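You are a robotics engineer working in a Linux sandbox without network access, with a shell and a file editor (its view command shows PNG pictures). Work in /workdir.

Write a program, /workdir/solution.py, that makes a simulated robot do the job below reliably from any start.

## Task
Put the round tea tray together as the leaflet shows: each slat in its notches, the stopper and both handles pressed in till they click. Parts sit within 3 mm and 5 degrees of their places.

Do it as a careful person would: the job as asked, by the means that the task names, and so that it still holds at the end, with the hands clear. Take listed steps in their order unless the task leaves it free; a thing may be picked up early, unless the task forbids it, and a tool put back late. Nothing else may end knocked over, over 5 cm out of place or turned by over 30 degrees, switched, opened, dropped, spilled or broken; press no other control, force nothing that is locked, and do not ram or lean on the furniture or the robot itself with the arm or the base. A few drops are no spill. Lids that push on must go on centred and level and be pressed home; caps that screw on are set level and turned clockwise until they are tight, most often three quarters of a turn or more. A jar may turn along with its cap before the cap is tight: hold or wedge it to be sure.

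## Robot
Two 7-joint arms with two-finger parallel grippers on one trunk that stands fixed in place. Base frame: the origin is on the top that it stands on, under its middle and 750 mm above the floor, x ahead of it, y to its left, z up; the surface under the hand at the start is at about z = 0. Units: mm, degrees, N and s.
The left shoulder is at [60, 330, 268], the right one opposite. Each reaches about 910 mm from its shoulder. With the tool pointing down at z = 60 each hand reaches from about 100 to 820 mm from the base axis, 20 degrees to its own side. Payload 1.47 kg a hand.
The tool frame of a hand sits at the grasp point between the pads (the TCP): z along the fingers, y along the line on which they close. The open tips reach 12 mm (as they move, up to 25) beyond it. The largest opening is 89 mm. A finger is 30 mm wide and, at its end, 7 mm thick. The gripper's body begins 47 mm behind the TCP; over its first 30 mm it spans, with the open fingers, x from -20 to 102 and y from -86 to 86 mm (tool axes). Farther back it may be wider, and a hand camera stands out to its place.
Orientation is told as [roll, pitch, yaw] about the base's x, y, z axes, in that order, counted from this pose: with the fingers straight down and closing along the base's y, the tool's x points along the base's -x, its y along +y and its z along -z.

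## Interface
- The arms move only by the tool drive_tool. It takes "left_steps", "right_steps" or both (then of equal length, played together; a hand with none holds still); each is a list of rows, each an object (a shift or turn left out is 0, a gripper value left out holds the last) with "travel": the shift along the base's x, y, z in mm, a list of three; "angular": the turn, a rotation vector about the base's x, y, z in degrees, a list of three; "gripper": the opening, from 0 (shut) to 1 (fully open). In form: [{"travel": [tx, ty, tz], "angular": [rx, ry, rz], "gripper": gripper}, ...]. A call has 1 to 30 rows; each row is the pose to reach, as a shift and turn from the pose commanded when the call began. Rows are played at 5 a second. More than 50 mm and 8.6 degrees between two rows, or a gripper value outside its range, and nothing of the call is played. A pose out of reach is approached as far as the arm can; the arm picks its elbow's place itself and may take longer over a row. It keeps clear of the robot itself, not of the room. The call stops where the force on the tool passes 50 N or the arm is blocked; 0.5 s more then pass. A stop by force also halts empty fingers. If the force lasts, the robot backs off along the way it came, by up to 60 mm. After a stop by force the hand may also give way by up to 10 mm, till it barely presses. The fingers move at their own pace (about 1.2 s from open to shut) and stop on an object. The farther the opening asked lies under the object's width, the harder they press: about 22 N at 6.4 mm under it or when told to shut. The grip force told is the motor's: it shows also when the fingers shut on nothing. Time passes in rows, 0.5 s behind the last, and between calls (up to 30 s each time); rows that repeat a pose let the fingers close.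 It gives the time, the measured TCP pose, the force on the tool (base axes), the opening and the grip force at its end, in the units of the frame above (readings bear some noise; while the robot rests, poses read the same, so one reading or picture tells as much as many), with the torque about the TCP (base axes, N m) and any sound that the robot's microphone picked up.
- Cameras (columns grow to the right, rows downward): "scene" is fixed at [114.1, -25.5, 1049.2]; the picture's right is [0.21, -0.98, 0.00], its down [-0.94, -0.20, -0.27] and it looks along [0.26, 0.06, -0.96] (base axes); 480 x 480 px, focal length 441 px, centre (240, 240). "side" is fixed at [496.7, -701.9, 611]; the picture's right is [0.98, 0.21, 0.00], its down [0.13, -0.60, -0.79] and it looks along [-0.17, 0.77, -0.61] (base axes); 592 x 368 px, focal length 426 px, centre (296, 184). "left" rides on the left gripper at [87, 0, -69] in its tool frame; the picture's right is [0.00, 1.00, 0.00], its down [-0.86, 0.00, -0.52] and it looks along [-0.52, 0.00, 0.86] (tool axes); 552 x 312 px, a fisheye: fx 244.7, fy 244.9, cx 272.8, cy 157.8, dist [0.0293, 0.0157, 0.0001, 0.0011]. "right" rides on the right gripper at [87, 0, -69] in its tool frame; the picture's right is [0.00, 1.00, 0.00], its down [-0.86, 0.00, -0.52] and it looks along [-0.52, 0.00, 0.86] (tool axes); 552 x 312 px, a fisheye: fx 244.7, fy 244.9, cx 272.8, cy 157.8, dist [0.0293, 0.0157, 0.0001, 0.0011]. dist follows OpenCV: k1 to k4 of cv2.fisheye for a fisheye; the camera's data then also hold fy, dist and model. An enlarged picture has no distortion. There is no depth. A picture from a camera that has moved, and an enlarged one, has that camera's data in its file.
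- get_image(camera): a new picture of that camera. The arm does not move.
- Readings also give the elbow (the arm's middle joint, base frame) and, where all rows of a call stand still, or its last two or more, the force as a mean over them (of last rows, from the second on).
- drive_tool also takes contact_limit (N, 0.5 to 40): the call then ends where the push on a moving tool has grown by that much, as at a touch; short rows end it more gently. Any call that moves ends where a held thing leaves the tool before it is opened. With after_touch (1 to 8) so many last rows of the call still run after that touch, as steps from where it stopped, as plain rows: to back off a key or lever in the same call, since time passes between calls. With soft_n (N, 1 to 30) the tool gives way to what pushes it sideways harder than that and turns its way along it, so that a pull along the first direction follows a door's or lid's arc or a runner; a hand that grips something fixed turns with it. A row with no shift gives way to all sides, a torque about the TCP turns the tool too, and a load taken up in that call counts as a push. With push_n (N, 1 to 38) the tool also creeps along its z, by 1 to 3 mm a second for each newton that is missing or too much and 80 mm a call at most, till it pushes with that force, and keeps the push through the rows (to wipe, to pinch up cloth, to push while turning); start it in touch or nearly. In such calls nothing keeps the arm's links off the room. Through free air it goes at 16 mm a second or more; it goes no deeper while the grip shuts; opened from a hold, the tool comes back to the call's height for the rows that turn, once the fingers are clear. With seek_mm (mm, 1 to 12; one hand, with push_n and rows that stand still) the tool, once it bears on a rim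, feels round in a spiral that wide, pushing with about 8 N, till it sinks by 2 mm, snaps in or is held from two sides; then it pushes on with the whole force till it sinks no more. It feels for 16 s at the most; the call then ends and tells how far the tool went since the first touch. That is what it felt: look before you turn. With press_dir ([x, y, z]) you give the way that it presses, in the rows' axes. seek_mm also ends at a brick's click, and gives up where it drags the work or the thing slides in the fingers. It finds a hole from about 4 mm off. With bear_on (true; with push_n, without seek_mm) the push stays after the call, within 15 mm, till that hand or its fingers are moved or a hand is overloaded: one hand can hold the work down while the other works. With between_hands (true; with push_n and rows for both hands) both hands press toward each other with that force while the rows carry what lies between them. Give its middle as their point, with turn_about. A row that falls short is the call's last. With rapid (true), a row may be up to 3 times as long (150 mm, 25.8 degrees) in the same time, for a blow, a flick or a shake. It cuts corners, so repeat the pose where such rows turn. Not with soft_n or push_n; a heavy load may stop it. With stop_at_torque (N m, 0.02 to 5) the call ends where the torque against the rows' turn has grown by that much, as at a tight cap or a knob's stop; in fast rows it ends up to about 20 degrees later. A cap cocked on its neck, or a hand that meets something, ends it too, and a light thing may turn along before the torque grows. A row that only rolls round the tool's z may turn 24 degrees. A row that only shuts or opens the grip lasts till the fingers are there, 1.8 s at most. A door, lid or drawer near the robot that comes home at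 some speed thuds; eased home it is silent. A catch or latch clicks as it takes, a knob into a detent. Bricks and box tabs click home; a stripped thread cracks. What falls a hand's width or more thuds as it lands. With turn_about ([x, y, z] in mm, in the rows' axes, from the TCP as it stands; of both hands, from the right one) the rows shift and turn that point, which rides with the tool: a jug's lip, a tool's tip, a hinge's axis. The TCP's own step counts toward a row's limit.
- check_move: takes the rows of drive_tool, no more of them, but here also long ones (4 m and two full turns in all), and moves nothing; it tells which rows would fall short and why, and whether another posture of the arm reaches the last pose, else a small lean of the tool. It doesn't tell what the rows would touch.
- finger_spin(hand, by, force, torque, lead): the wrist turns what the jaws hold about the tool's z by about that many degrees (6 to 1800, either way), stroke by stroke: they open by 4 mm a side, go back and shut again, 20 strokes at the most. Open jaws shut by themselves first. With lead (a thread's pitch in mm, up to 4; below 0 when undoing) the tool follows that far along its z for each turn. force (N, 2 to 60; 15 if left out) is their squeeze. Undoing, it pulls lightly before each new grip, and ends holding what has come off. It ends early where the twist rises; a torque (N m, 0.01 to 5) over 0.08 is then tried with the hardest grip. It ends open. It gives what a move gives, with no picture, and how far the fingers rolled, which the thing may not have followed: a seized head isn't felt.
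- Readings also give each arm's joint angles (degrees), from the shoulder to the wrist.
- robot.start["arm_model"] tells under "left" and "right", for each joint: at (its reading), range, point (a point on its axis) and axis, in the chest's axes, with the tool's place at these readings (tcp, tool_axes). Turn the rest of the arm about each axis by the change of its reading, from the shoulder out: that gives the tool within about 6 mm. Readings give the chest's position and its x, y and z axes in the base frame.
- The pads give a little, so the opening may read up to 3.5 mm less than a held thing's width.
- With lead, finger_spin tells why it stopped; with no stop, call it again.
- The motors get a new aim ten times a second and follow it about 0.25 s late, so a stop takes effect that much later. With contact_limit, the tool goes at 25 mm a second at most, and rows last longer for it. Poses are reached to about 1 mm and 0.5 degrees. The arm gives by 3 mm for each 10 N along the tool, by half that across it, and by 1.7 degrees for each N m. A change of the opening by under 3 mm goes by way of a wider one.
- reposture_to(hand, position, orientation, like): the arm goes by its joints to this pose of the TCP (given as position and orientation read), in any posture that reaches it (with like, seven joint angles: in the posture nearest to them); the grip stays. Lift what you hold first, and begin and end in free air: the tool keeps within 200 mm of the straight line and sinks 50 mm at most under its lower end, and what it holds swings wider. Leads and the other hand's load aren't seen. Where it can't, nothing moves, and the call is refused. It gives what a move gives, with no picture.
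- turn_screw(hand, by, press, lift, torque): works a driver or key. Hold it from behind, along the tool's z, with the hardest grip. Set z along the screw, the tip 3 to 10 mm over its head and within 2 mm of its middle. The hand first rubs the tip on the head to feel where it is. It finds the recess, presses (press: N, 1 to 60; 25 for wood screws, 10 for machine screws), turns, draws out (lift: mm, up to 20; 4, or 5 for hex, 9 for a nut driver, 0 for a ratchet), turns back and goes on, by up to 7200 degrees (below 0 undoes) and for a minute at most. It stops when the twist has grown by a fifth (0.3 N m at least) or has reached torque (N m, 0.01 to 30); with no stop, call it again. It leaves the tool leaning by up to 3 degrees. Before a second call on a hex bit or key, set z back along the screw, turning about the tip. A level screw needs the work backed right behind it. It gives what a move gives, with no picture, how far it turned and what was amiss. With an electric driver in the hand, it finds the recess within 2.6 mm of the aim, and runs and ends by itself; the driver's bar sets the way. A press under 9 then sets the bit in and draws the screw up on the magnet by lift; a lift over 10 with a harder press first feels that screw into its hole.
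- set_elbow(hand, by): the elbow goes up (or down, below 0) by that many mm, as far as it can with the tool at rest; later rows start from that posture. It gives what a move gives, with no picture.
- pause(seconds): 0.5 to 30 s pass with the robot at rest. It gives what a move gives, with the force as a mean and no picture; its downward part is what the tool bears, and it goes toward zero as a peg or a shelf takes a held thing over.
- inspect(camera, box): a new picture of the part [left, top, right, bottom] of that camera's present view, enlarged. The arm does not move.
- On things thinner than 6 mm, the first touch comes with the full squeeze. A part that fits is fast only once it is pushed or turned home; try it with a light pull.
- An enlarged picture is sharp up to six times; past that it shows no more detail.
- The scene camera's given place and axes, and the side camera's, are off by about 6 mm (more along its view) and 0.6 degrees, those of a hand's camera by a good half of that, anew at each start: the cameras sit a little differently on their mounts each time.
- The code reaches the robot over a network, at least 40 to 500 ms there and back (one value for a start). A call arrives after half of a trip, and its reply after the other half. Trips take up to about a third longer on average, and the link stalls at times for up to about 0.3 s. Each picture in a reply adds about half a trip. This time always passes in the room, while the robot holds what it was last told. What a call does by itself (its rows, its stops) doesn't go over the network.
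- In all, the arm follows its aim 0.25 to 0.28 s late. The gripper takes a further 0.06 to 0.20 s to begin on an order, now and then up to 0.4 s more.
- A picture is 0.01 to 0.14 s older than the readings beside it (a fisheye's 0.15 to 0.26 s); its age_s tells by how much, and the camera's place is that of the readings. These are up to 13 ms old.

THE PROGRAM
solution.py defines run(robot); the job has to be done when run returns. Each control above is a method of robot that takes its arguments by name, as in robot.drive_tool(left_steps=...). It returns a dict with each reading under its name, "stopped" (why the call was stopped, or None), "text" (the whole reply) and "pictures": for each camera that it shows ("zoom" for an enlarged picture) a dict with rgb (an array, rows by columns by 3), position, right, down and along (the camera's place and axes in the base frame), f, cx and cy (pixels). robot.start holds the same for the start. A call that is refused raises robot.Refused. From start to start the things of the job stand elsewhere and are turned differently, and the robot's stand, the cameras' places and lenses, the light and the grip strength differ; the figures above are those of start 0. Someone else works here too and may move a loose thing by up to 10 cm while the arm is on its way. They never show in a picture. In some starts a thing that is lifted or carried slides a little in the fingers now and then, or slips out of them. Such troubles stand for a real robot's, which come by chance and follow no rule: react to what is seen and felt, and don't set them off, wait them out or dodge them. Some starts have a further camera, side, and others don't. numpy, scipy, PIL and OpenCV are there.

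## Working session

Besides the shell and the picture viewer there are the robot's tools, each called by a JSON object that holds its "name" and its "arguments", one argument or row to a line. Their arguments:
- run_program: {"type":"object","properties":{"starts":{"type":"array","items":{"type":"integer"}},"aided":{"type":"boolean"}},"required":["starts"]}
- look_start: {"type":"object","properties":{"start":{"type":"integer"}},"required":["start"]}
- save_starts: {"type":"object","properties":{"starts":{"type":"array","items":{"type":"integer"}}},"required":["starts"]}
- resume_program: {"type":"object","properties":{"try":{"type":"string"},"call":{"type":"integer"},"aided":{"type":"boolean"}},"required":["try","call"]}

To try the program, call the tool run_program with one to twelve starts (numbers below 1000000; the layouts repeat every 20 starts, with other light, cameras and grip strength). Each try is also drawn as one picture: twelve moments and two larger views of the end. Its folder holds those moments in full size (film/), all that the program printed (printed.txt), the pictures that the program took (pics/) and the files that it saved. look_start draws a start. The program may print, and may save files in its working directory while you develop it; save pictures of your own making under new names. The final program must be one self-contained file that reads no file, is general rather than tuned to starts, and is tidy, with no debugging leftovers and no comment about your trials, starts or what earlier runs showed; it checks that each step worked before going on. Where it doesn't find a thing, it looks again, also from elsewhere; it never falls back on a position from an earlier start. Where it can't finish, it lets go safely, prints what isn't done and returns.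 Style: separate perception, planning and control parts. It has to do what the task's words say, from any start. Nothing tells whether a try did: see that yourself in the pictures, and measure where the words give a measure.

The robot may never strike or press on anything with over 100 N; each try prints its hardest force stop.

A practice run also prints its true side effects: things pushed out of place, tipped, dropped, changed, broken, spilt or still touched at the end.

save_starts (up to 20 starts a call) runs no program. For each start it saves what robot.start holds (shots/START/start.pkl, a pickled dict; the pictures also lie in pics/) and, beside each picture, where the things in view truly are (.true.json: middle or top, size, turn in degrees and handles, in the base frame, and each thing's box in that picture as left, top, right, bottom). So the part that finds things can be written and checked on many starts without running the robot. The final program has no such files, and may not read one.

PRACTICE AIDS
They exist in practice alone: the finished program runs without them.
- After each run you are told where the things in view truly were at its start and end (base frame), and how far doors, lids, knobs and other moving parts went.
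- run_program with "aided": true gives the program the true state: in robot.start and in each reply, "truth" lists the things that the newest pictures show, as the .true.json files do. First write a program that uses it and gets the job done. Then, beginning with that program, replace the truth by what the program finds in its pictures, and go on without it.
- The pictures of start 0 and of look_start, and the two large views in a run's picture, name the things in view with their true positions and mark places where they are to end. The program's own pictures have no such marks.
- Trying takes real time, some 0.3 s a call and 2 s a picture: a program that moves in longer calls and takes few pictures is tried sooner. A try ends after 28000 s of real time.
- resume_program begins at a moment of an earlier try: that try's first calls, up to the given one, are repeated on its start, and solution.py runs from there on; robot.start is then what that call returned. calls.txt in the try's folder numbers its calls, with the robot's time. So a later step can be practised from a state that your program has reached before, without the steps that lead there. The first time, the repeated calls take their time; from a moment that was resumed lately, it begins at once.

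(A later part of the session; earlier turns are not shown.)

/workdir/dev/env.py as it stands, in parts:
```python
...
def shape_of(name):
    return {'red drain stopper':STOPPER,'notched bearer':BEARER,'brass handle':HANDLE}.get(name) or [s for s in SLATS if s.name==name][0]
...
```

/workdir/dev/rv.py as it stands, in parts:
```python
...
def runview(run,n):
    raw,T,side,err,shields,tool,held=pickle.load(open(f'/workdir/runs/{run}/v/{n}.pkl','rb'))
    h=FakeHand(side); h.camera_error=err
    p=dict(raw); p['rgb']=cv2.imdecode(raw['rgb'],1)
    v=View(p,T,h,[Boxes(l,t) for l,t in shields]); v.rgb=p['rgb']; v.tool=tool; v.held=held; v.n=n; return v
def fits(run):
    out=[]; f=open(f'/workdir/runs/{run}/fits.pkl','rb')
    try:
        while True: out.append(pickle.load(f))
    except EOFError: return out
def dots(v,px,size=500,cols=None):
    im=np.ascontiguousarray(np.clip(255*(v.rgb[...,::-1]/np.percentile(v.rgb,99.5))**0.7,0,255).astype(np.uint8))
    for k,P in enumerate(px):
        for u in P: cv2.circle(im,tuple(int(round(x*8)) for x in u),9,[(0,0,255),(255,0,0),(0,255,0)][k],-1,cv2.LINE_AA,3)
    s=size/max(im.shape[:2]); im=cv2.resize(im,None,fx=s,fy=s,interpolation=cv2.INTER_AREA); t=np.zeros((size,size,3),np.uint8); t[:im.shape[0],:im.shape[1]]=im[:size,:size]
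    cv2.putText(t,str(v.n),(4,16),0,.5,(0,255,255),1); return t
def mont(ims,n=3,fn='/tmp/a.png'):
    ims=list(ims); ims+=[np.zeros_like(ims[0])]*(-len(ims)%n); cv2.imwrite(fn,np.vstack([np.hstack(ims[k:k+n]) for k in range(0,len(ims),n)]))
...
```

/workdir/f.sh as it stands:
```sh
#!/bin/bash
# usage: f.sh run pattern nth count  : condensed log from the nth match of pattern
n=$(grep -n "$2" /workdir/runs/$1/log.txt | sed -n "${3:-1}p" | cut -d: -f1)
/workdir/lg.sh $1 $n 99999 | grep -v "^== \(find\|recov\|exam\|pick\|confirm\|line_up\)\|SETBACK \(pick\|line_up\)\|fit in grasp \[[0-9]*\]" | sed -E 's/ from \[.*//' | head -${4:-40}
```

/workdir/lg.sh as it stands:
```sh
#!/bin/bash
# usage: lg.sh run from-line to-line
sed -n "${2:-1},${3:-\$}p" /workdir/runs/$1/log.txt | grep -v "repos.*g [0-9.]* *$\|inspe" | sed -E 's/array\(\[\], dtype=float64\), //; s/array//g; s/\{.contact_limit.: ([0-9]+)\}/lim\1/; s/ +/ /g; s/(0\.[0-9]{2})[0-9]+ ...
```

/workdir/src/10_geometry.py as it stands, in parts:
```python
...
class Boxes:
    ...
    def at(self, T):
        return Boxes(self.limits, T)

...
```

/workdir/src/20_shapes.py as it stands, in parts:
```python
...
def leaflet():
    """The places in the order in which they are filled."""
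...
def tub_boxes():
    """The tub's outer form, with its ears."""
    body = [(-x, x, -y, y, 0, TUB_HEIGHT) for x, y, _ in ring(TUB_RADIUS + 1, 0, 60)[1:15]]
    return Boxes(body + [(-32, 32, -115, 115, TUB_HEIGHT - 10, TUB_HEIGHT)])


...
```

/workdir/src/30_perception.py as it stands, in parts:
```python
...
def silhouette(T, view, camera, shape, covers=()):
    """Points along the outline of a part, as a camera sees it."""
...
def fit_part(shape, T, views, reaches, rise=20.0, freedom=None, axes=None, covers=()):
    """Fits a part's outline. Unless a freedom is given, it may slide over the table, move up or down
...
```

```bash
cd /workdir && for r in 408 417 406 412; do ./f.sh 023_start$r "== insert.*short pale" 2 13 | cut -c1-140 | sed '/m_tub/,$d'; echo; done
```

```text
== insert left short pale slat[-69. 0. 35.] [232.6 0.3 61.1] yaw -90.9 pitch -0.1 roll 178.0
 #335 l (2, [0.7, -0.7, 0.2]) -> [232.8, -0.2, 95.8] F [0.4, 0.1, 0.4] o 13.1 
 #336 l (6, [0., 0., -24.7]) lim4 -> [233.1, 1.0, 71.2] F [-0.2, 0.3, 0.0] o 13.1 
 #337 l (15, [0., 0., -14.]) lim6 -> [232.3, -0.2, 63.8] F [-0.7, 0.4, 0.0] o 13.1 row 11 : TOUCH 
 #338 l (2, 0.18) -> [233.3, -0.5, 63.9] F [0.2, -0.2, 0.4] o 16.9 
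 #339 l (6, [0.9, -0.1, 25.]) lim6 -> [233.8, -0.3, 89.6] F [-0.2, -0.4, -0.3] o 17.1 
 #340 l (3, [0., 0., 35.]) -> [233.6, -0.4, 125.6] F [-0.2, 0.7, -0.6] o 17.1 

== insert right short pale slat[-69. 0. 35.] [232.3 -53. 64.2] yaw 90.7 pitch 16.2 roll 179.7
 #375 r (2, [0.1, -0.8, -0.2]) -> [232.5, -52.7, 98.3] F [0.8, 0.3, 0.1] o 12.8 
 #376 r (6, [0., 0., -24.2]) lim4 -> [232.0, -53.3, 74.2] F [0.3, 0.5, 0.1] o 12.8 
 #377 r (16, [0., 0., -14.]) lim6 -> [232.5, -53.1, 67.1] F [0.0, -0.6, 0.6] o 12.8 row 11 : TOUCH 
 #378 r (6, [0., 0., -2.5]) -> [232.4, -52.9, 65.1] F [-0.4, -0.6, 0.2] o 12.8 
 #379 r (6, [0., 0., -4.4]) lim6 -> [232.7, -52.8, 64.0] F [0.0, -0.6, 0.7] o 12.8 row 5 : TOUCH 
 #380 r (2, 0.18) -> [232.7, -52.8, 64.0] F [0.3, 0.6, -0.3] o 16.0 
 #381 r (6, [-0., -7., 24.]) lim6 -> [232.2, -60.4, 87.0] F [0.4, 0.9, 0.2] o 16.0 
 #382 r (3, [0., 0., 35.]) -> [232.5, -60.6, 122.6] F [0.1, -0.2, 0.0] o 16.0 

== insert left short pale slat[-69. 0. 35.] [233.2 101.2 60.7] yaw -88.3 pitch -0.8 roll 177.7
 #406 l (2, [1.3, 2.3, -0.2]) -> [233.5, 100.7, 95.0] F [0.3, 0.4, 0.0] o 13.0 
 #407 l (6, [0., 0., -24.6]) lim4 -> [233.3, 101.7, 70.1] F [0.7, -0.4, -0.7] o 13.0 
 #408 l (16, [0., 0., -14.]) lim6 -> [233.5, 100.8, 64.6] F [-1.1, -0.8, 1.3] o 13.0 row 10 : TOUCH 
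 #409 l (6, [0., 0., -2.5]) -> [233.3, 100.3, 64.2] F [-2.2, 1.2, 4.3] o 13.0 
 #410 l (3, [0., 0., 7.5]) -> [233.3, 101.5, 69.6] F [-0.5, 0.0, -0.3] o 13.0 
 #411 l (2, [-1.1, 0.6, -0.4]) -> [232.9, 101.5, 69.8] F [1.9, -1.3, 0.1] o 13.0 
 #412 l (14, [0., 0., -12.5]) lim6 -> [232.7, 100.1, 64.0] F [2.2, -0.8, 0.5] o 13.0 row 9 : TOUCH 
 #413 l (6, [0., 0., -2.5]) -> [232.8, 100.4, 63.9] F [0.7, -0.4, 4.3] o 13.0 
 #414 l (3, [0., 0., 7.8]) -> [232.4, 100.8, 69.0] F [2.6, -1.4, -1.2] o 13.0 
 #415 l (2, [-0.7, -0.6, -0.1]) -> [232.4, 100.8, 69.2] F [2.9, -1.4, -0.7] o 13.0 
 #416 l (14, [0., 0., -12.5]) lim6 -> [232.4, 100.0, 60.4] F [3.3, -0.6, 1.0] o 13.0 row 13 : TOUCH 
 #417 l (2, 0.18) -> [231.0, 100.8, 60.7] F [2.1, -1.2, 1.2] o 16.8 

== insert left short pale slat[-69. 0. 35.] [183. 50.4 61.8] yaw -90.3 pitch 1.8 roll -177.4
 #340 l (2, [-0.7, 0.4, 0.1]) -> [182.9, 49.9, 96.1] F [-0.5, 0.5, 0.2] o 12.5 
 #341 l (6, [0., 0., -24.4]) lim4 -> [183.3, 51.2, 71.2] F [-0.9, 0.0, 0.0] o 12.5 
 #342 l (15, [0., 0., -14.]) lim6 -> [182.8, 50.5, 65.0] F [-0.7, 0.4, -0.7] o 12.5 row 9 : TOUCH 
 #343 l (6, [0., 0., -2.5]) -> [182.8, 51.1, 62.5] F [-0.1, -0.3, 0.8] o 12.5 
 #344 l (6, [0., 0., -4.7]) lim6 -> [183.3, 50.1, 62.1] F [0.7, 0.6, 1.0] o 12.5 row 5 : TOUCH 
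 #345 l (2, 0.18) -> [183.3, 50.1, 62.1] F [-0.1, -0.4, -0.7] o 15.7 
 #346 l (6, [-1.1, 0.8, 25.]) lim6 -> [182.1, 51.8, 87.3] F [0.4, 0.4, 0.5] o 15.7 
 #347 l (3, [0., 0., 35.]) -> [182.1, 51.3, 122.1] F [0.0, 0.7, -0.4] o 15.7 
```

```bash
cd /workdir/dev; python - <<'EOF'
from rv import *
run='023_start402'
F=[f for f in fits(run) if f[0]=='measure_fitted' and len(f[1])==5][0]
ims=[]
for n in F[1]:
    v=runview(run,n); sh=shape_of(F[2]); ims.append(dots(v,[silhouette(F[3],v,v.T,sh)[1]],420))
    print(n, fit_part(sh,F[3],[v],(1.5,1.5),freedom=(.1,)*6).support)
mont(ims,3)
EOF
```

```text
549 0.3823734574267943
551 0.5308252319820053
553 0.3924722961658376
555 0.2817001981519882
557 0.1901583017809349
```

View /tmp/a.png

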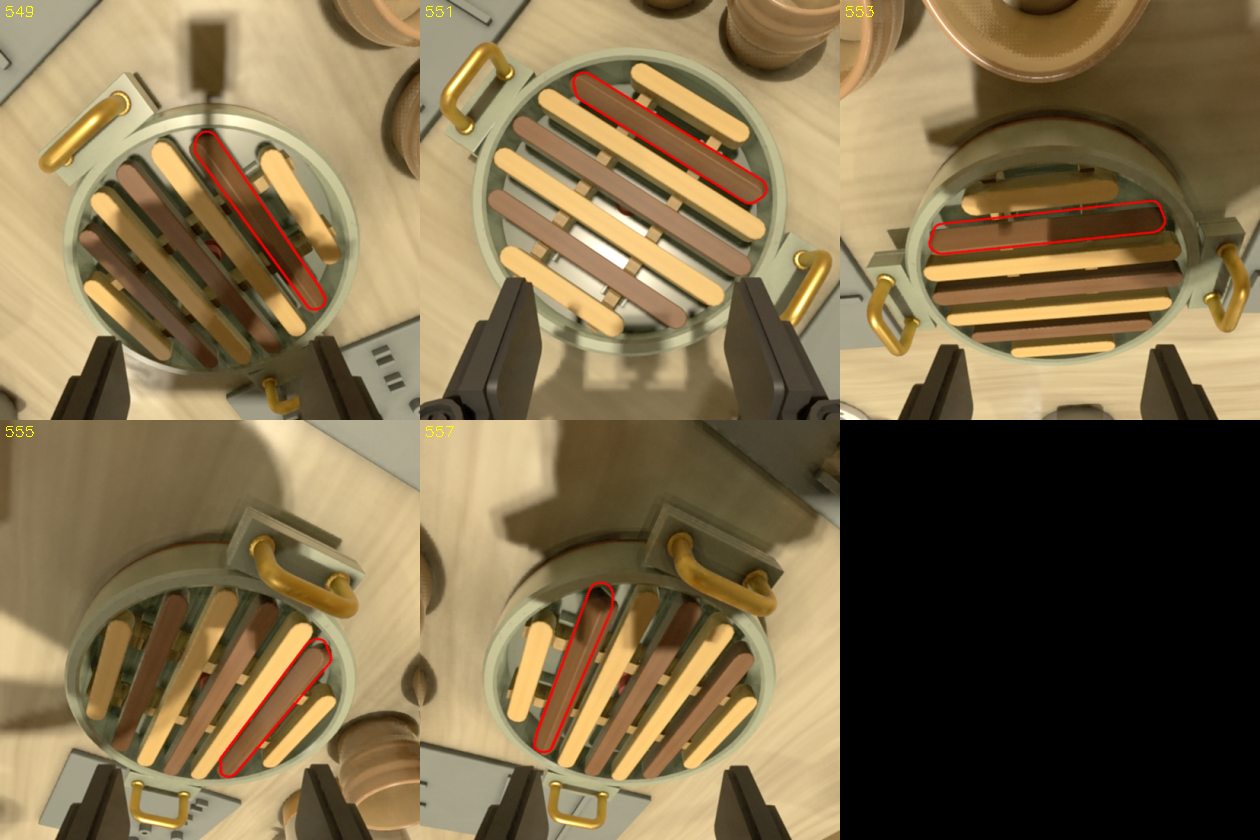

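```bash
cd /workdir/dev; cat > t_mv.py <<'EOF'
from rv import *
import os,glob
names={p.shape.name:p.shape for p in leaflet()}
res=[]
for r in sorted(glob.glob('/workdir/runs/023_*'))+sorted(glob.glob('/workdir/runs/021_*')):
    run=os.path.basename(r); last=None; tub=None; seen=0
    for name,views,shape,T in fits(run):
        if name=='measure_tub': tub=T
        if name=='measure_part': last=(views,names[shape],T)
        if name=='grasp' and len(views)==1 and last:
            sh,T0=last[1:]; v=runview(run,views[0])
            cov=[tub_boxes().at(tub)] if np.linalg.norm(T0[:2,3]-tub[:2,3])>98 else []
            old=np.linalg.norm(T[:2,3]-T0[:2,3])
            c=fit_part(sh,T0,[v],(7,4,2.5,2,2),freedom=(20,20,.5,.5,.5,15),covers=cov)
            d=np.linalg.norm(c.T[:2,3]-T0[:2,3]); res.append((old,d,c.support))
            if old>2.5 or d>2.5 or c.support<0.45:
                seen+=1
                if seen<3: print(run,views,shape,'old %.1f new %.1f s %.2f l %.0f'%(old,d,c.support,c.length),(c.T[:3,3]-T0[:3,3]).round(1))
res=np.array(res); print(len(res),np.percentile(res,[50,90,97],axis=0))
EOF
python t_mv.py
```

```text
023_start402 [342] short pale slat old 0.1 new 7.3 s 0.41 l 382 [-0.   7.3 -0.1]
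023_start411 [253] short dark slat old 0.3 new 0.3 s 0.40 l 473 [0.1 0.3 0.1]
023_start416 [221] long pale slat old 3.0 new 0.5 s 0.70 l 447 [0.2 0.5 0.4]
023_start417 [195] long pale slat old 3.8 new 0.5 s 0.61 l 329 [0.3 0.4 0.1]
023_start417 [203] long pale slat old 3.0 new 1.1 s 0.62 l 329 [0.8 0.6 0.2]
023_start418 [73] stopper old 2.3 new 1.8 s 0.02 l 64 [ 0.2  1.8 -0. ]
023_start419 [120] bearer old 11.2 new 0.8 s 0.50 l 616 [0.8 0.3 0.2]
023_start419 [127] bearer old 12.3 new 0.7 s 0.40 l 615 [0.7 0.1 0.1]
021_start311 [262] short dark slat old 0.6 new 0.6 s 0.36 l 476 [-0.5  0.3  0.1]
021_start311 [539] short dark slat old 18.1 new 8.8 s 0.23 l 363 [-0.1  8.8  1.3]
021_start313 [339] short pale slat old 2.6 new 2.1 s 0.80 l 387 [-1.2 -1.7 -0.2]
021_start314 [321] short dark slat old 2.5 new 2.7 s 0.67 l 470 [-2.6  0.6 -0.6]
021_start317 [199] long pale slat old 9.6 new 1.9 s 0.67 l 321 [1.9 0.5 0.2]
306 [[ 0.63  0.58  0.74]
 [ 1.54  1.31  0.86]
 [10.9   2.01  0.9 ]]
```

```bash
cd /workdir && cat b.sh && wc -l src/* && cat src/60_job.py
```

```text
#!/bin/bash
cd /workdir; ./build.sh src/00_head.py src/10_geometry.py src/20_shapes.py src/30_perception.py src/40_planning.py src/45_bench.py src/50_control.py src/60_job.py "$@"
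    21 src/00_head.py
   140 src/10_geometry.py
   219 src/20_shapes.py
   507 src/30_perception.py
   294 src/40_planning.py
   317 src/45_bench.py
   201 src/50_control.py
   555 src/60_job.py
  2254 total
# ======================================================================
# The job
# ======================================================================

ATTEMPTS = 12
# Survey stations on one side: the camera's x and y, and the x on the table at which it looks.
STATIONS = ((430, 130, 400), (470, 330, 500), (400, 330, 290))
STATION_SHIFTS = ((0, 0), (-50, -40), (30, 30))
# Waiting places of a tool, from its shoulder: ahead, outward and up.
WAITING = ((250, 0, 70), (270, 90, 130), (150, 220, 90), (300, 30, 260), (60, 280, 120))
SEATED = 2.8                    # mm above its place from which on a part has entered its seat
PRESS_FORCES = (8, 8, 12, 18, 26)
TOLERANCE = (2.5, 4.2)          # mm and degrees


def surroundings(fit, margin=18):
    """Points round a part, for framing it in a picture."""
    return fit.box(margin).corners()[0]


class Team:
    """Both hands at the bench: getting about, and looking."""

    def __init__(self, robot):
        self.link = Link(robot)
        self.hands = [Hand(self.link, "right"), Hand(self.link, "left")]
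        self.bench = Bench([hand.arm for hand in self.hands], [hand.q for hand in self.hands])

    def partner(self, hand):
        return self.hands[hand is self.hands[0]]

    def nearest(self, point):
        """Both hands, the one whose shoulder is nearer first."""
        return sorted(self.hands, key=lambda hand: np.linalg.norm(hand.arm.shoulder - point))

    def space(self, hand, alone=False):
        other = self.partner(hand)
        return Space(hand.arm, self.bench.airspace(), hand.opening, hand.load,
                     None if alone else other.arm.obstacle(other.q, other.load))

    def step_aside(self, hand, coming=None):
        """Sends a hand to a waiting place that is clear of the other arm, also in a posture that this is to take."""
        space, other = self.space(hand), self.partner(hand)
        future = other.arm.obstacle(other.q if coming is None else coming, other.load)
        for room, (ahead, outward, up) in itertools.product((40, 15), WAITING):
            T = pose(hand.arm.shoulder + (ahead, np.sign(hand.arm.shoulder[1]) * outward, up), tool_rotation(180))
            there = gap(T, hand.T)[0] < 10
            q = hand.q if there else space.posture(T, 5)
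            if q is not None and hand.arm.room(q, future) > room:
                return None if there else hand.travel(space, q)
        raise Blocked(f"the {hand.side} hand finds no place to wait")

    def go(self, hand, q, alone=True):
        """Takes a hand to a posture, if alone then once the other is out of its way; tells whether it got there."""
        try:
            if alone:
                self.step_aside(self.partner(hand), q)
            hand.travel(self.space(hand), q)
        except Blocked:
            return False
        return True

    def views(self, hand, points, distance, count, taken=(), options=CLOSE_VIEWS, apart=25, alone=True, hidden=None):
        """The pictures taken so far of some points, and more from other directions till there are count;
        hidden may rule out places of the camera."""
        space, views, target = self.space(hand, alone), list(taken), points.mean(0)
        shields = [] if alone else [self.partner(hand).boxes]
        for yaw, pitch, farther in options:
            if len(views) >= count:
                break
            T = viewpoint(target, distance * farther, heading(target - hand.arm.shoulder) + 180 + yaw, pitch)
            eye = (T @ CAMERA_MOUNT)[:3, 3]
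            if any(angle_between(eye - target, view.T[:3, 3] - target) < apart for view in views) \
                    or self.bench.fixed.clearance(np.linspace(target, eye, 20)[5:]).min() < 0 \
                    or any(shield.hides(points, eye).mean() > 0.3 for shield in shields) or (hidden and hidden(eye)):
                continue
            q = space.posture(T, 10, near=hand.q)
            if q is not None and self.go(hand, q, alone):
                views.append(hand.look(points, shields))
        return views

    def survey(self, shift, stereo=False):
        """Pictures of the whole table; with stereo, three at each station from which heights can be told."""
        stations = []
        for hand, (x, y, ahead) in itertools.product(self.hands, STATIONS):
            outward = np.sign(hand.arm.shoulder[1]) * Y
            R = tool_rotation(180, 31.2 + np.degrees(np.arctan2(ahead - x, 450)))
            T = pose(np.array([x + shift[0], 0, 450]) + (y + shift[1]) * outward - R @ CAMERA_MOUNT[:3, 3], R)
            steps = [shifted(T, -40 * X), shifted(T, -40 * outward)] if stereo else []
            q = self.space(hand, alone=True).posture(T, 5, then=steps)
            if q is not None and self.go(hand, q):
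                stations.append([hand.look()])
                for step in steps:
                    hand.line(step, 45)
                    stations[-1].append(hand.look())
        return stations

    def prepare(self):
        """Finds the tub and what stands around it, calibrates both cameras on the tub, and spots the parts."""
        for hand in self.hands:
            q = hand.arm.raised(hand.q, 335)
            if q is not None:
                hand.hop(q)
        for shift in STATION_SHIFTS:
            stations = self.survey(shift, stereo=True)
            self.bench.tub = spot_tub([views[0] for views in stations]) if len(stations) > 3 else None
            if self.bench.tub is not None:
                break
        else:
            raise Setback("the tub was not found")
        self.bench.take_in(np.vstack([tall_points(views) for views in stations]), margin=14)
        for hand in self.hands:
            self.calibrate(hand)
        self.bench.take_in(np.vstack([tall_points(views) for views in stations]), margin=4)
        overview = [views[0] for views in stations]
        self.bench.clutter, self.bench.greys = clutter_map(overview), grey_things(overview)
        self.bench.loose = spot_parts(overview, [place.shape for place in leaflet()], self.bench.may_hold_parts)
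        self.bench.bound()

    def tub_outline(self):
        return apply(self.bench.tub, ring(125, 25, 16))

    def calibrate(self, hand):
        for distance in (270, 310, 250):
            views = self.views(hand, self.tub_outline(), distance, 5, options=ROUND_VIEWS, apart=15)
            fit = measure_tub(self.bench.tub, views, rough=True, calibrate=True)
            if len(views) >= 3 and fit.support > 0.55:
                hand.camera_error, self.bench.tub = fit.mount, fit.T
                return
            self.spot_tub_again()
        raise Setback(f"the {hand.side} camera could not be calibrated")

    def spot_tub_again(self):
        for shift in STATION_SHIFTS:
            T = spot_tub([views[0] for views in self.survey(shift)])
            if T is not None:
                self.bench.tub = min((T @ S for S in HALF_TURN), key=lambda T: gap(T, self.bench.tub)[1])
                return
        raise Setback("the tub was not found")

    def find_tub(self, hand, count=2, taken=()):
        """Measures the tub anew, seeking it over the whole table if it has gone; returns the pictures."""
        for _ in range(3):
            views = self.views(hand, self.tub_outline(), 250, count, taken, apart=35)
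            fit = max((measure_tub(self.bench.tub, views, self.bench.covers(), rough) for rough in (False, True)),
                      key=lambda fit: fit.support)
            if fit.support > 0.5:
                self.bench.tub = fit.T
                return views
            self.spot_tub_again()
            taken = ()
        raise Setback("the tub could not be measured")

    def spot_parts_again(self, missing, shift):
        """Surveys the table anew, and then the tray's top, for the missing parts not yet measured from close by."""
        def wanted():
            return list((Counter(missing) - Counter(fit.shape for fit in bench.loose)).elements())

        bench, overview = self.bench, [views[0] for views in self.survey(shift)]
        if overview:
            bench.loose, bench.greys = [fit for fit in bench.loose if fit.measured], grey_things(overview)
            bench.loose += spot_parts(overview, wanted(), bench.may_hold_parts)
            bench.loose += spot_parts(overview, wanted(), bench.on_tray, TUB_HEIGHT + 6, TUB_HEIGHT - 1)

    def close_views(self, fit):
        """Two pictures of a loose part, if possible from where the tub hides little of it."""
        def hidden(eye):
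            return any(screen.hides(apply(fit.T, fit.shape.outline), eye).mean() > 0.25 for screen in screens)

        views = []
        for screens, hand in itertools.product((self.bench.screens(fit), []), self.nearest(fit.T[:3, 3])):
            views = self.views(hand, surroundings(fit, 22), 166 + 0.4 * fit.shape.size[0], 2, views, hidden=hidden)
        return views

    def find_part(self, shape, missing):
        """A closely measured part of a shape, with its pictures; missing lists all shapes not yet fitted."""
        bench, shifts = self.bench, list(STATION_SHIFTS)
        for _ in range(12):
            known = [fit for fit in bench.loose if fit.shape is shape]
            if not known and len(shifts) < len(STATION_SHIFTS):
                known = [fit for fit in bench.loose if not fit.measured and fit.shape.resembles(shape)]
            if not known and not shifts:
                break
            if not known:
                self.spot_parts_again(missing, shifts.pop(0))
                continue
            rough = min(known, key=lambda fit: bench.rank(fit) + abs(fit.shape.size[0] - shape.size[0]) / 50)
            views = self.close_views(rough)
            fit = measure_part(rough, views, bench.covers(rough) + bench.screens(rough), missing)
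            bench.loose = [other for other in bench.loose if other is not rough] + [fit] * (fit is not None)
            if fit and fit.shape is shape:
                return fit, views
        for fit in bench.loose:
            fit.measured = False
        raise Lost("it was not found")


class Fitter(Team):
    """Picks up the parts, passes them between the hands, and fits them."""

    def holder(self):
        return next((hand for hand in self.hands if hand.held), None)

    def pick(self, fit, views, place):
        """Picks up a measured part, and returns the hand that holds it."""
        planner, hands = Planner(self.bench, without=fit), {hand.arm: hand for hand in self.nearest(fit.T[:3, 3])}
        for _ in range(0 if self.bench.hemmed_in(fit) else 5):
            arm, reach = planner.picking(list(hands), fit, place)
            if reach is None:
                break
            hands[arm].open_to(reach.opening)
            if self.go(hands[arm], reach.q):
                self.grasp(hands[arm], reach, fit, views, planner)
                return hands[arm]
            self.bench.mishaps.append(reach.T)
        self.drag(fit, planner)
        raise Setback("it lay too close to something to be gripped")

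    def touch(self, fit, planner, way=0 * Z):
        """Sets the shut finger tips of a hand on a part; returns the hand, or None if neither gets there."""
        for hand in self.nearest(fit.T[:3, 3]):
            for reach in itertools.islice(planner.pressings(hand.arm, fit, way), 3):
                hand.open_to(0)
                if self.go(hand, reach.q):
                    hand.feel(shifted(reach.T, 10 * Z), 8, 3) or hand.feel(shifted(reach.T, -5 * Z), 1.2, 3)
                    return hand
        return None

    def drag(self, fit, planner):
        """Drags a part a little toward open ground. If it cannot, the next try heeds fewer obstacles."""
        for way in planner.drags(fit):
            hand = self.touch(fit, planner, way)
            if hand:
                hand.wipe(way)
                hand.line(shifted(hand.aim, 50 * Z), 15)
                self.bench.mishaps.append(shifted(fit.T, way))
                self.bench.bumps.clear()
                fit.T = shifted(fit.T, way / 2)
                return
        self.bench.doubt_obstacles(fit)

    def grasp(self, hand, reach, fit, views, planner):
        """From above a part: makes sure that it is still there, grips it and lifts it."""
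        view, covers = hand.look(surroundings(fit)), self.bench.covers(fit) + self.bench.screens(fit)
        check = fit_part(fit.shape, fit.T, [view], (7, 4, 2.5, 2, 2), rise=0.5, covers=covers)
        if check.support < 0.35 or np.linalg.norm(check.T[:2, 3] - fit.T[:2, 3]) > 3.5:
            raise Setback("it has moved")
        part = fit_part(fit.shape, fit.T, views + [view], (3, 2, 1.5, 1.5), rise=4, covers=covers).on_table()
        T = shifted(reach.T, part[:3, 3] - fit.T[:3, 3])
        self.bench.mishaps.append(reach.T)
        if hand.feel(backed(T, 14), 10, 5) or hand.feel(T, 1.5, 3):
            if (T[:3, 3] - hand.T[:3, 3]) @ T[:3, 2] > (2.0 if fit.shape is HANDLE else 3.5):
                self.bench.bumps.append(hand.touched())
                raise Setback("the fingers met something on the way down")
        hand.close_on(fit.shape, reach.grip, T)
        self.bench.loose.remove(fit)
        self.lift(hand, planner.lifting(hand.aim, fit))
        self.bench.mishaps.pop()
        self.bench.bumps.clear()

    def lift(self, hand, poses):
        """Lifts a part through some poses. One that catches, or stays wedged in something, is let go where it lay."""
        start = hand.aim
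        if hand.held.shape.long and len(poses) == 1:
            hand.feel(shifted(start, 9 * Z), 3, 8, rest=4)
            stuck = hand.burdened() and not self.work_free(hand, start)
        else:
            stuck = False
        stuck = stuck or any(hand.feel(T, 8, 8) for T in poses)
        hand.check_hold()
        if stuck:
            hand.feel(start, 3, 4)
            self.bench.loose.append(hand.part)
            hand.let_go(SPARE_OPENING)
            raise Setback("it is caught on something")

    def work_free(self, hand, start):
        """Levers a wedged part up about each end in turn and waggles it; tells whether it came free."""
        part, size = start @ hand.held.T, hand.held.shape.size
        for end in (1, -1, 1, -1):
            hand.feel(start, 2, 4)
            foot = apply(part, end * size[0] / 2 * X)
            foot[2] = apply(part, hand.held.shape.corners)[:, 2].min()
            tipped = swung(start, foot, 9 * end * np.cross(Z, part[:3, 0]))
            for yaw in (0, 3.5, -3.5, 0):
                hand.line(swung(tipped, apply(part, end * size[0] / 3 * X), yaw * Z), 1.5)
            hand.feel(shifted(tipped, 8 * Z), 3, 8, rest=4)
            hand.check_hold()
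            if not hand.burdened():
                return True
            hand.feel(tipped, 3, 4)
        return False

    def examine(self, hand, views):
        """Measures how a part sits in a hand. The other hand's camera looks too if the part seems to have slid,
        and at a handle, whose pins one camera cannot place well enough."""
        hand.check_hold()
        held, tool, firm = hand.held, hand.T, None
        expected = tool @ held.T
        fit = measure_held(held.shape, expected, tool, held.width, views)
        if len(views) == 1:
            firm = check_held(held.shape, expected, tool, views[0])
            if firm.support < max(0.45, fit.support - 0.1) or gap(firm.T, expected)[0] > 1.8:
                firm = None
            if firm is None or held.shape is HANDLE:
                views = self.views(self.partner(hand), surroundings(hand.part, 14), 210, 3, views, apart=35, alone=False)
                fit = measure_held(held.shape, expected, tool, held.width, views)
        if fit.support > 0.4 and len(views) > 1:
            held.T = inv(tool) @ fit.T
        elif firm:
            held.T = inv(tool) @ blend(expected, firm.T, 0.6)
        else:
            raise Misheld("it was not made out in the fingers")

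    def pass_over(self, giver, place):
        """Passes a part to the other hand, and returns that."""
        taker, held = self.partner(giver), giver.held
        passings = Planner(self.bench).passings(giver.arm, taker.arm, place, held.T, held.width)
        for giving, taking in itertools.islice(passings, 4):
            taker.open_to(taking.opening)
            if self.go(giver, giving.q) and self.go(taker, taking.q, alone=False):
                break
        else:
            raise Misheld("it cannot be fitted from this grip")
        around, grip = surroundings(giver.part), taking.grip
        views = [giver.look(around, [taker.boxes]), taker.look(around, [giver.boxes])]
        if held.shape.kind == "slat":
            upright, rolled = (measure_held(held.shape, giver.part.T @ spin(roll * X), giver.T, held.width, views)
                               for roll in (0, 90))
            if rolled.support > upright.support + 0.1:
                held.roll_over()
        self.examine(giver, views)
        T = min((giver.part.T @ S @ grip.T for S in held.shape.symmetries), key=lambda T: gap(T, taking.T)[1])
        if gap(T, taking.T)[1] > 20 or not hands_clear(inv(giver.T) @ T, held.width, grip.width, 1.0):
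            raise Setback("it sits otherwise in the fingers than planned")
        self.bench.mishaps.append(giving.T)
        if taker.line(backed(T, 50), 15) or taker.feel(backed(T, 14), 10, 4) or taker.feel(T, 2, 3):
            raise Setback("the taking hand met something")
        giver.check_hold()
        taker.close_on(held.shape, grip, T)
        giver.let_go(SPARE_OPENING)
        giver.line(backed(giver.aim, 50), 20)
        taker.check_hold()
        self.bench.mishaps.pop()
        return taker

    def line_up(self, hand, place):
        """Brings a part over its place and measures both there; returns the hand and its tool pose for fitting."""
        for _ in range(6):
            reach = Planner(self.bench).fitting(hand.arm, place, hand.held.T, hand.held.width)
            if reach is None:
                hand = self.pass_over(hand, place)
                continue
            if not self.go(hand, reach.q):
                self.bench.mishaps.append(reach.T)
                continue
            view = hand.look()
            self.examine(hand, [view])
            tub = measure_tub(self.bench.tub, [view], self.bench.covers() + [hand.part.box()], turn=0.3)
            if tub.support < 0.4 or gap(tub.T, self.bench.tub)[0] > 2.5:
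                self.find_tub(hand)
                continue
            self.bench.tub = blend(self.bench.tub, tub.T, 0.6)
            aims = Planner(self.bench).aims(place, hand.held.T, hand.held.width)
            T = min(aims, key=lambda T: gap(T, reach.T)[1], default=None)
            if T is not None and gap(T, reach.T)[1] < 25:
                return hand, T
        raise Misheld("it could not be lined up with its place")

    def lower(self, hand, place, T):
        """Lowers a held part toward tool pose T, with a light push where it rubs; tells whether it is in its seat."""
        def seated():
            hand.check_hold()
            return hand.T[2, 3] - T[2, 3] < SEATED or (place.clicks and self.link.latched)

        for _ in range(3):
            hand.feel(shifted(T, -4 * Z), 1.0, 6)
            if seated():
                return True
            height = hand.T[2, 3]
            hand.line(shifted(hand.aim, -2.5 * Z), 1.0, rest=3)
            if hand.force[2] > 2.5 or height - hand.T[2, 3] < 1:
                break
        if place.clicks and not seated():
            hand.seek()
        return seated()

    def seat(self, hand, place, T):
        """Brings a held part into its seat. Where it catches, it is tried again to the side to which the edge pushes."""
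        hand.line(shifted(T, (hand.T[2, 3] - T[2, 3]) * Z), 15)
        if hand.feel(shifted(T, (place.depth + 4) * Z), 6, 4):
            hand.check_hold()
            raise Setback("it met something above its place")
        aside = np.zeros(3)
        for guess in (X, -X) if place.clicks else (X, -X, Y, -Y, 0 * X):
            if self.lower(hand, place, shifted(T, aside)):
                return
            push = hand.force * (1, 1, 0)
            aside = aside + 1.2 * unit(push) if np.linalg.norm(push) > 1.3 else 1.8 * self.bench.tub[:3, :3] @ guess
            hand.line(shifted(hand.aim, (T[2, 3] + place.depth + 5 - hand.T[2, 3]) * Z), 4)
            hand.line(shifted(T, aside + (place.depth + 2.5) * Z))
        raise Setback("it did not go in")

    def press(self, hand):
        """Presses straight down, harder each time, till a snap fit has clicked. If that pops open, it is eased first."""
        for force in PRESS_FORCES:
            if self.link.latched:
                return
            if self.link.latched is not None:
                hand.line(shifted(hand.aim, 3 * Z), 1.5)
                self.link.latched, force = None, PRESS_FORCES[0]
            hand.feel(shifted(hand.aim, -(5 + 0.6 * force) * Z), 1.0, force)

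    def insert(self, hand, place, T):
        """Seats a part, presses it home if it is to click, lets go, and books it as fitted."""
        if place.clicks:
            self.link.latched = None
        self.seat(hand, place, T)
        if place.clicks:
            self.press(hand)
        elif hand.force[2] > 2.5:
            hand.line(shifted(hand.aim, (hand.T[2, 3] - hand.aim[2, 3]) * Z))
        hand.let_go(LEAST_SPARE if place.shape.kind == "slat" else SPARE_OPENING)
        hand.line(shifted(hand.aim, 35 * Z), 20)
        own = Fit(self.bench.goal(place), place.shape)
        if place.clicks and not self.link.latched:
            self.press_home(own)
            if not self.link.latched:
                self.bench.loose.append(own)
                raise Setback("it did not click")
        self.bench.fitted[place] = inv(self.bench.tub) @ own.T

    def press_home(self, fit):
        """Presses with shut finger tips on a part that stands in its seat."""
        hand = self.touch(fit, Planner(self.bench))
        if hand:
            self.press(hand)
            hand.line(shifted(hand.aim, 50 * Z), 15)

    def judge(self, place, views):
        """A part's pose near its place, and whether it sits there."""
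        goal = self.bench.tub @ place.T
        fit = measure_fitted(place.shape, goal, views, self.bench.covers(place))
        distance, angle = place.shape.error(shifted(fit.T, 0.3 * (goal - fit.T)[2, 3] * Z), goal)
        return fit, fit.support > 0.4 and distance < TOLERANCE[0] and (angle < TOLERANCE[1] or place.shape is STOPPER)

    def confirm(self, hand, place):
        """Looks at a part that was let go in its place, and books it as it is found: fitted, or loose again."""
        views = self.find_tub(hand, 2, [hand.look()])
        if not place.clicks and not self.verify(place, views, hand):
            raise Setback("it does not sit in its place")

    def verify(self, place, views, hand):
        """Books a part as the pictures, and more of them if in doubt, show it; tells whether it sits in its place."""
        fit, sits = self.judge(place, views)
        if not sits:
            fit, sits = self.judge(place, self.find_tub(hand, len(views) + 2, views))
        if sits:
            self.bench.fitted[place] = inv(self.bench.tub) @ fit.T
        else:
            self.bench.unbook(place, fit)
        return sits

    def put_down(self, hand):
        """Lays the held part on the table."""
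        held = hand.held
        for reach in itertools.islice(Planner(self.bench).restings(hand.arm, held.shape, held.T, held.width), 6):
            if self.go(hand, reach.q):
                hand.feel(shifted(reach.T, 25 * Z), 5, 3) or hand.feel(shifted(reach.T, -8 * Z), 1.5, 3)
                self.bench.loose.append(hand.part)
                hand.let_go(SPARE_OPENING)
                hand.line(shifted(hand.aim, 50 * Z), 20)
                return

    def withdraw(self):
        """Draws both hands back into free air."""
        for hand in sorted(self.hands, key=lambda hand: hand.held is not None):
            space = self.space(hand)
            if space.clearances(hand.q).min() < 0:
                if not hand.held:
                    hand.open_to(hand.opening + LEAST_SPARE)
                    hand.feel(backed(hand.aim, 60), 8, 8)
                hand.feel(shifted(hand.aim, max(5 - space.hand_room(hand.aim), 1) * Z), 8, 8)

    def recover(self, setback):
        """Gets ready for a new attempt; a part that is held badly, or will not go in, is laid down."""
        try:
            if isinstance(setback, Dropped):
                self.bench.loose = [fit for fit in self.bench.loose if fit.shape is not setback.shape]
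            self.withdraw()
            hand = self.holder()
            if hand:
                hand.check_hold()
                hand.held.setbacks += 1
                if isinstance(setback, Misheld) or hand.held.setbacks > 2:
                    self.put_down(hand)
        except (Dropped, Misheld) as further:
            self.recover(further)
        except Setback:
            self.withdraw()

    def fill(self, place, missing):
        """Fits one part; tells whether that worked."""
        attempts = ATTEMPTS
        while attempts > 0 and place not in self.bench.fitted:
            try:
                hand = self.holder() or self.pick(*self.find_part(place.shape, missing), place)
                hand, T = self.line_up(hand, place)
                self.insert(hand, place, T)
                self.confirm(hand, place)
            except Setback as setback:
                print(f"{place.shape.name}: {setback}")
                attempts -= setback.weight
                self.recover(setback)
        return place in self.bench.fitted

    def review(self):
        """Looks over the finished tray. Slats that are out of place, and handles after a pop, are booked as loose."""
        hand = self.hands[0]
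        views = self.find_tub(hand, 3)
        for place in list(self.bench.fitted):
            if place.shape.kind == "slat":
                self.verify(place, views, hand)
            elif place.shape is HANDLE and not self.link.latched:
                self.bench.unbook(place, Fit(self.bench.goal(place), HANDLE))

    def assemble(self, places):
        for _ in range(3):
            missing = [place for place in places if place not in self.bench.fitted]
            if not missing:
                return
            for index, place in enumerate(missing):
                if not self.fill(place, [place.shape for place in missing[index:]]):
                    return
            self.review()

    def finish(self):
        """Lays down what is still held, and takes both hands away from the table."""
        self.recover(Misheld())
        for hand in self.hands:
            with suppress(Setback):
                self.step_aside(hand)


def run(robot):
    fitter, places = Fitter(robot), leaflet()
    try:
        fitter.prepare()
        fitter.assemble(places)
    except (Setback, ValueError, cv2.error) as error:
        print(f"Stopped: {error}")
    finally:
        fitter.finish()
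    missing = [place.shape.name for place in places if place not in fitter.bench.fitted]
    print(f"Not fitted: {', '.join(missing)}" if missing else "The tray is put together.")
```

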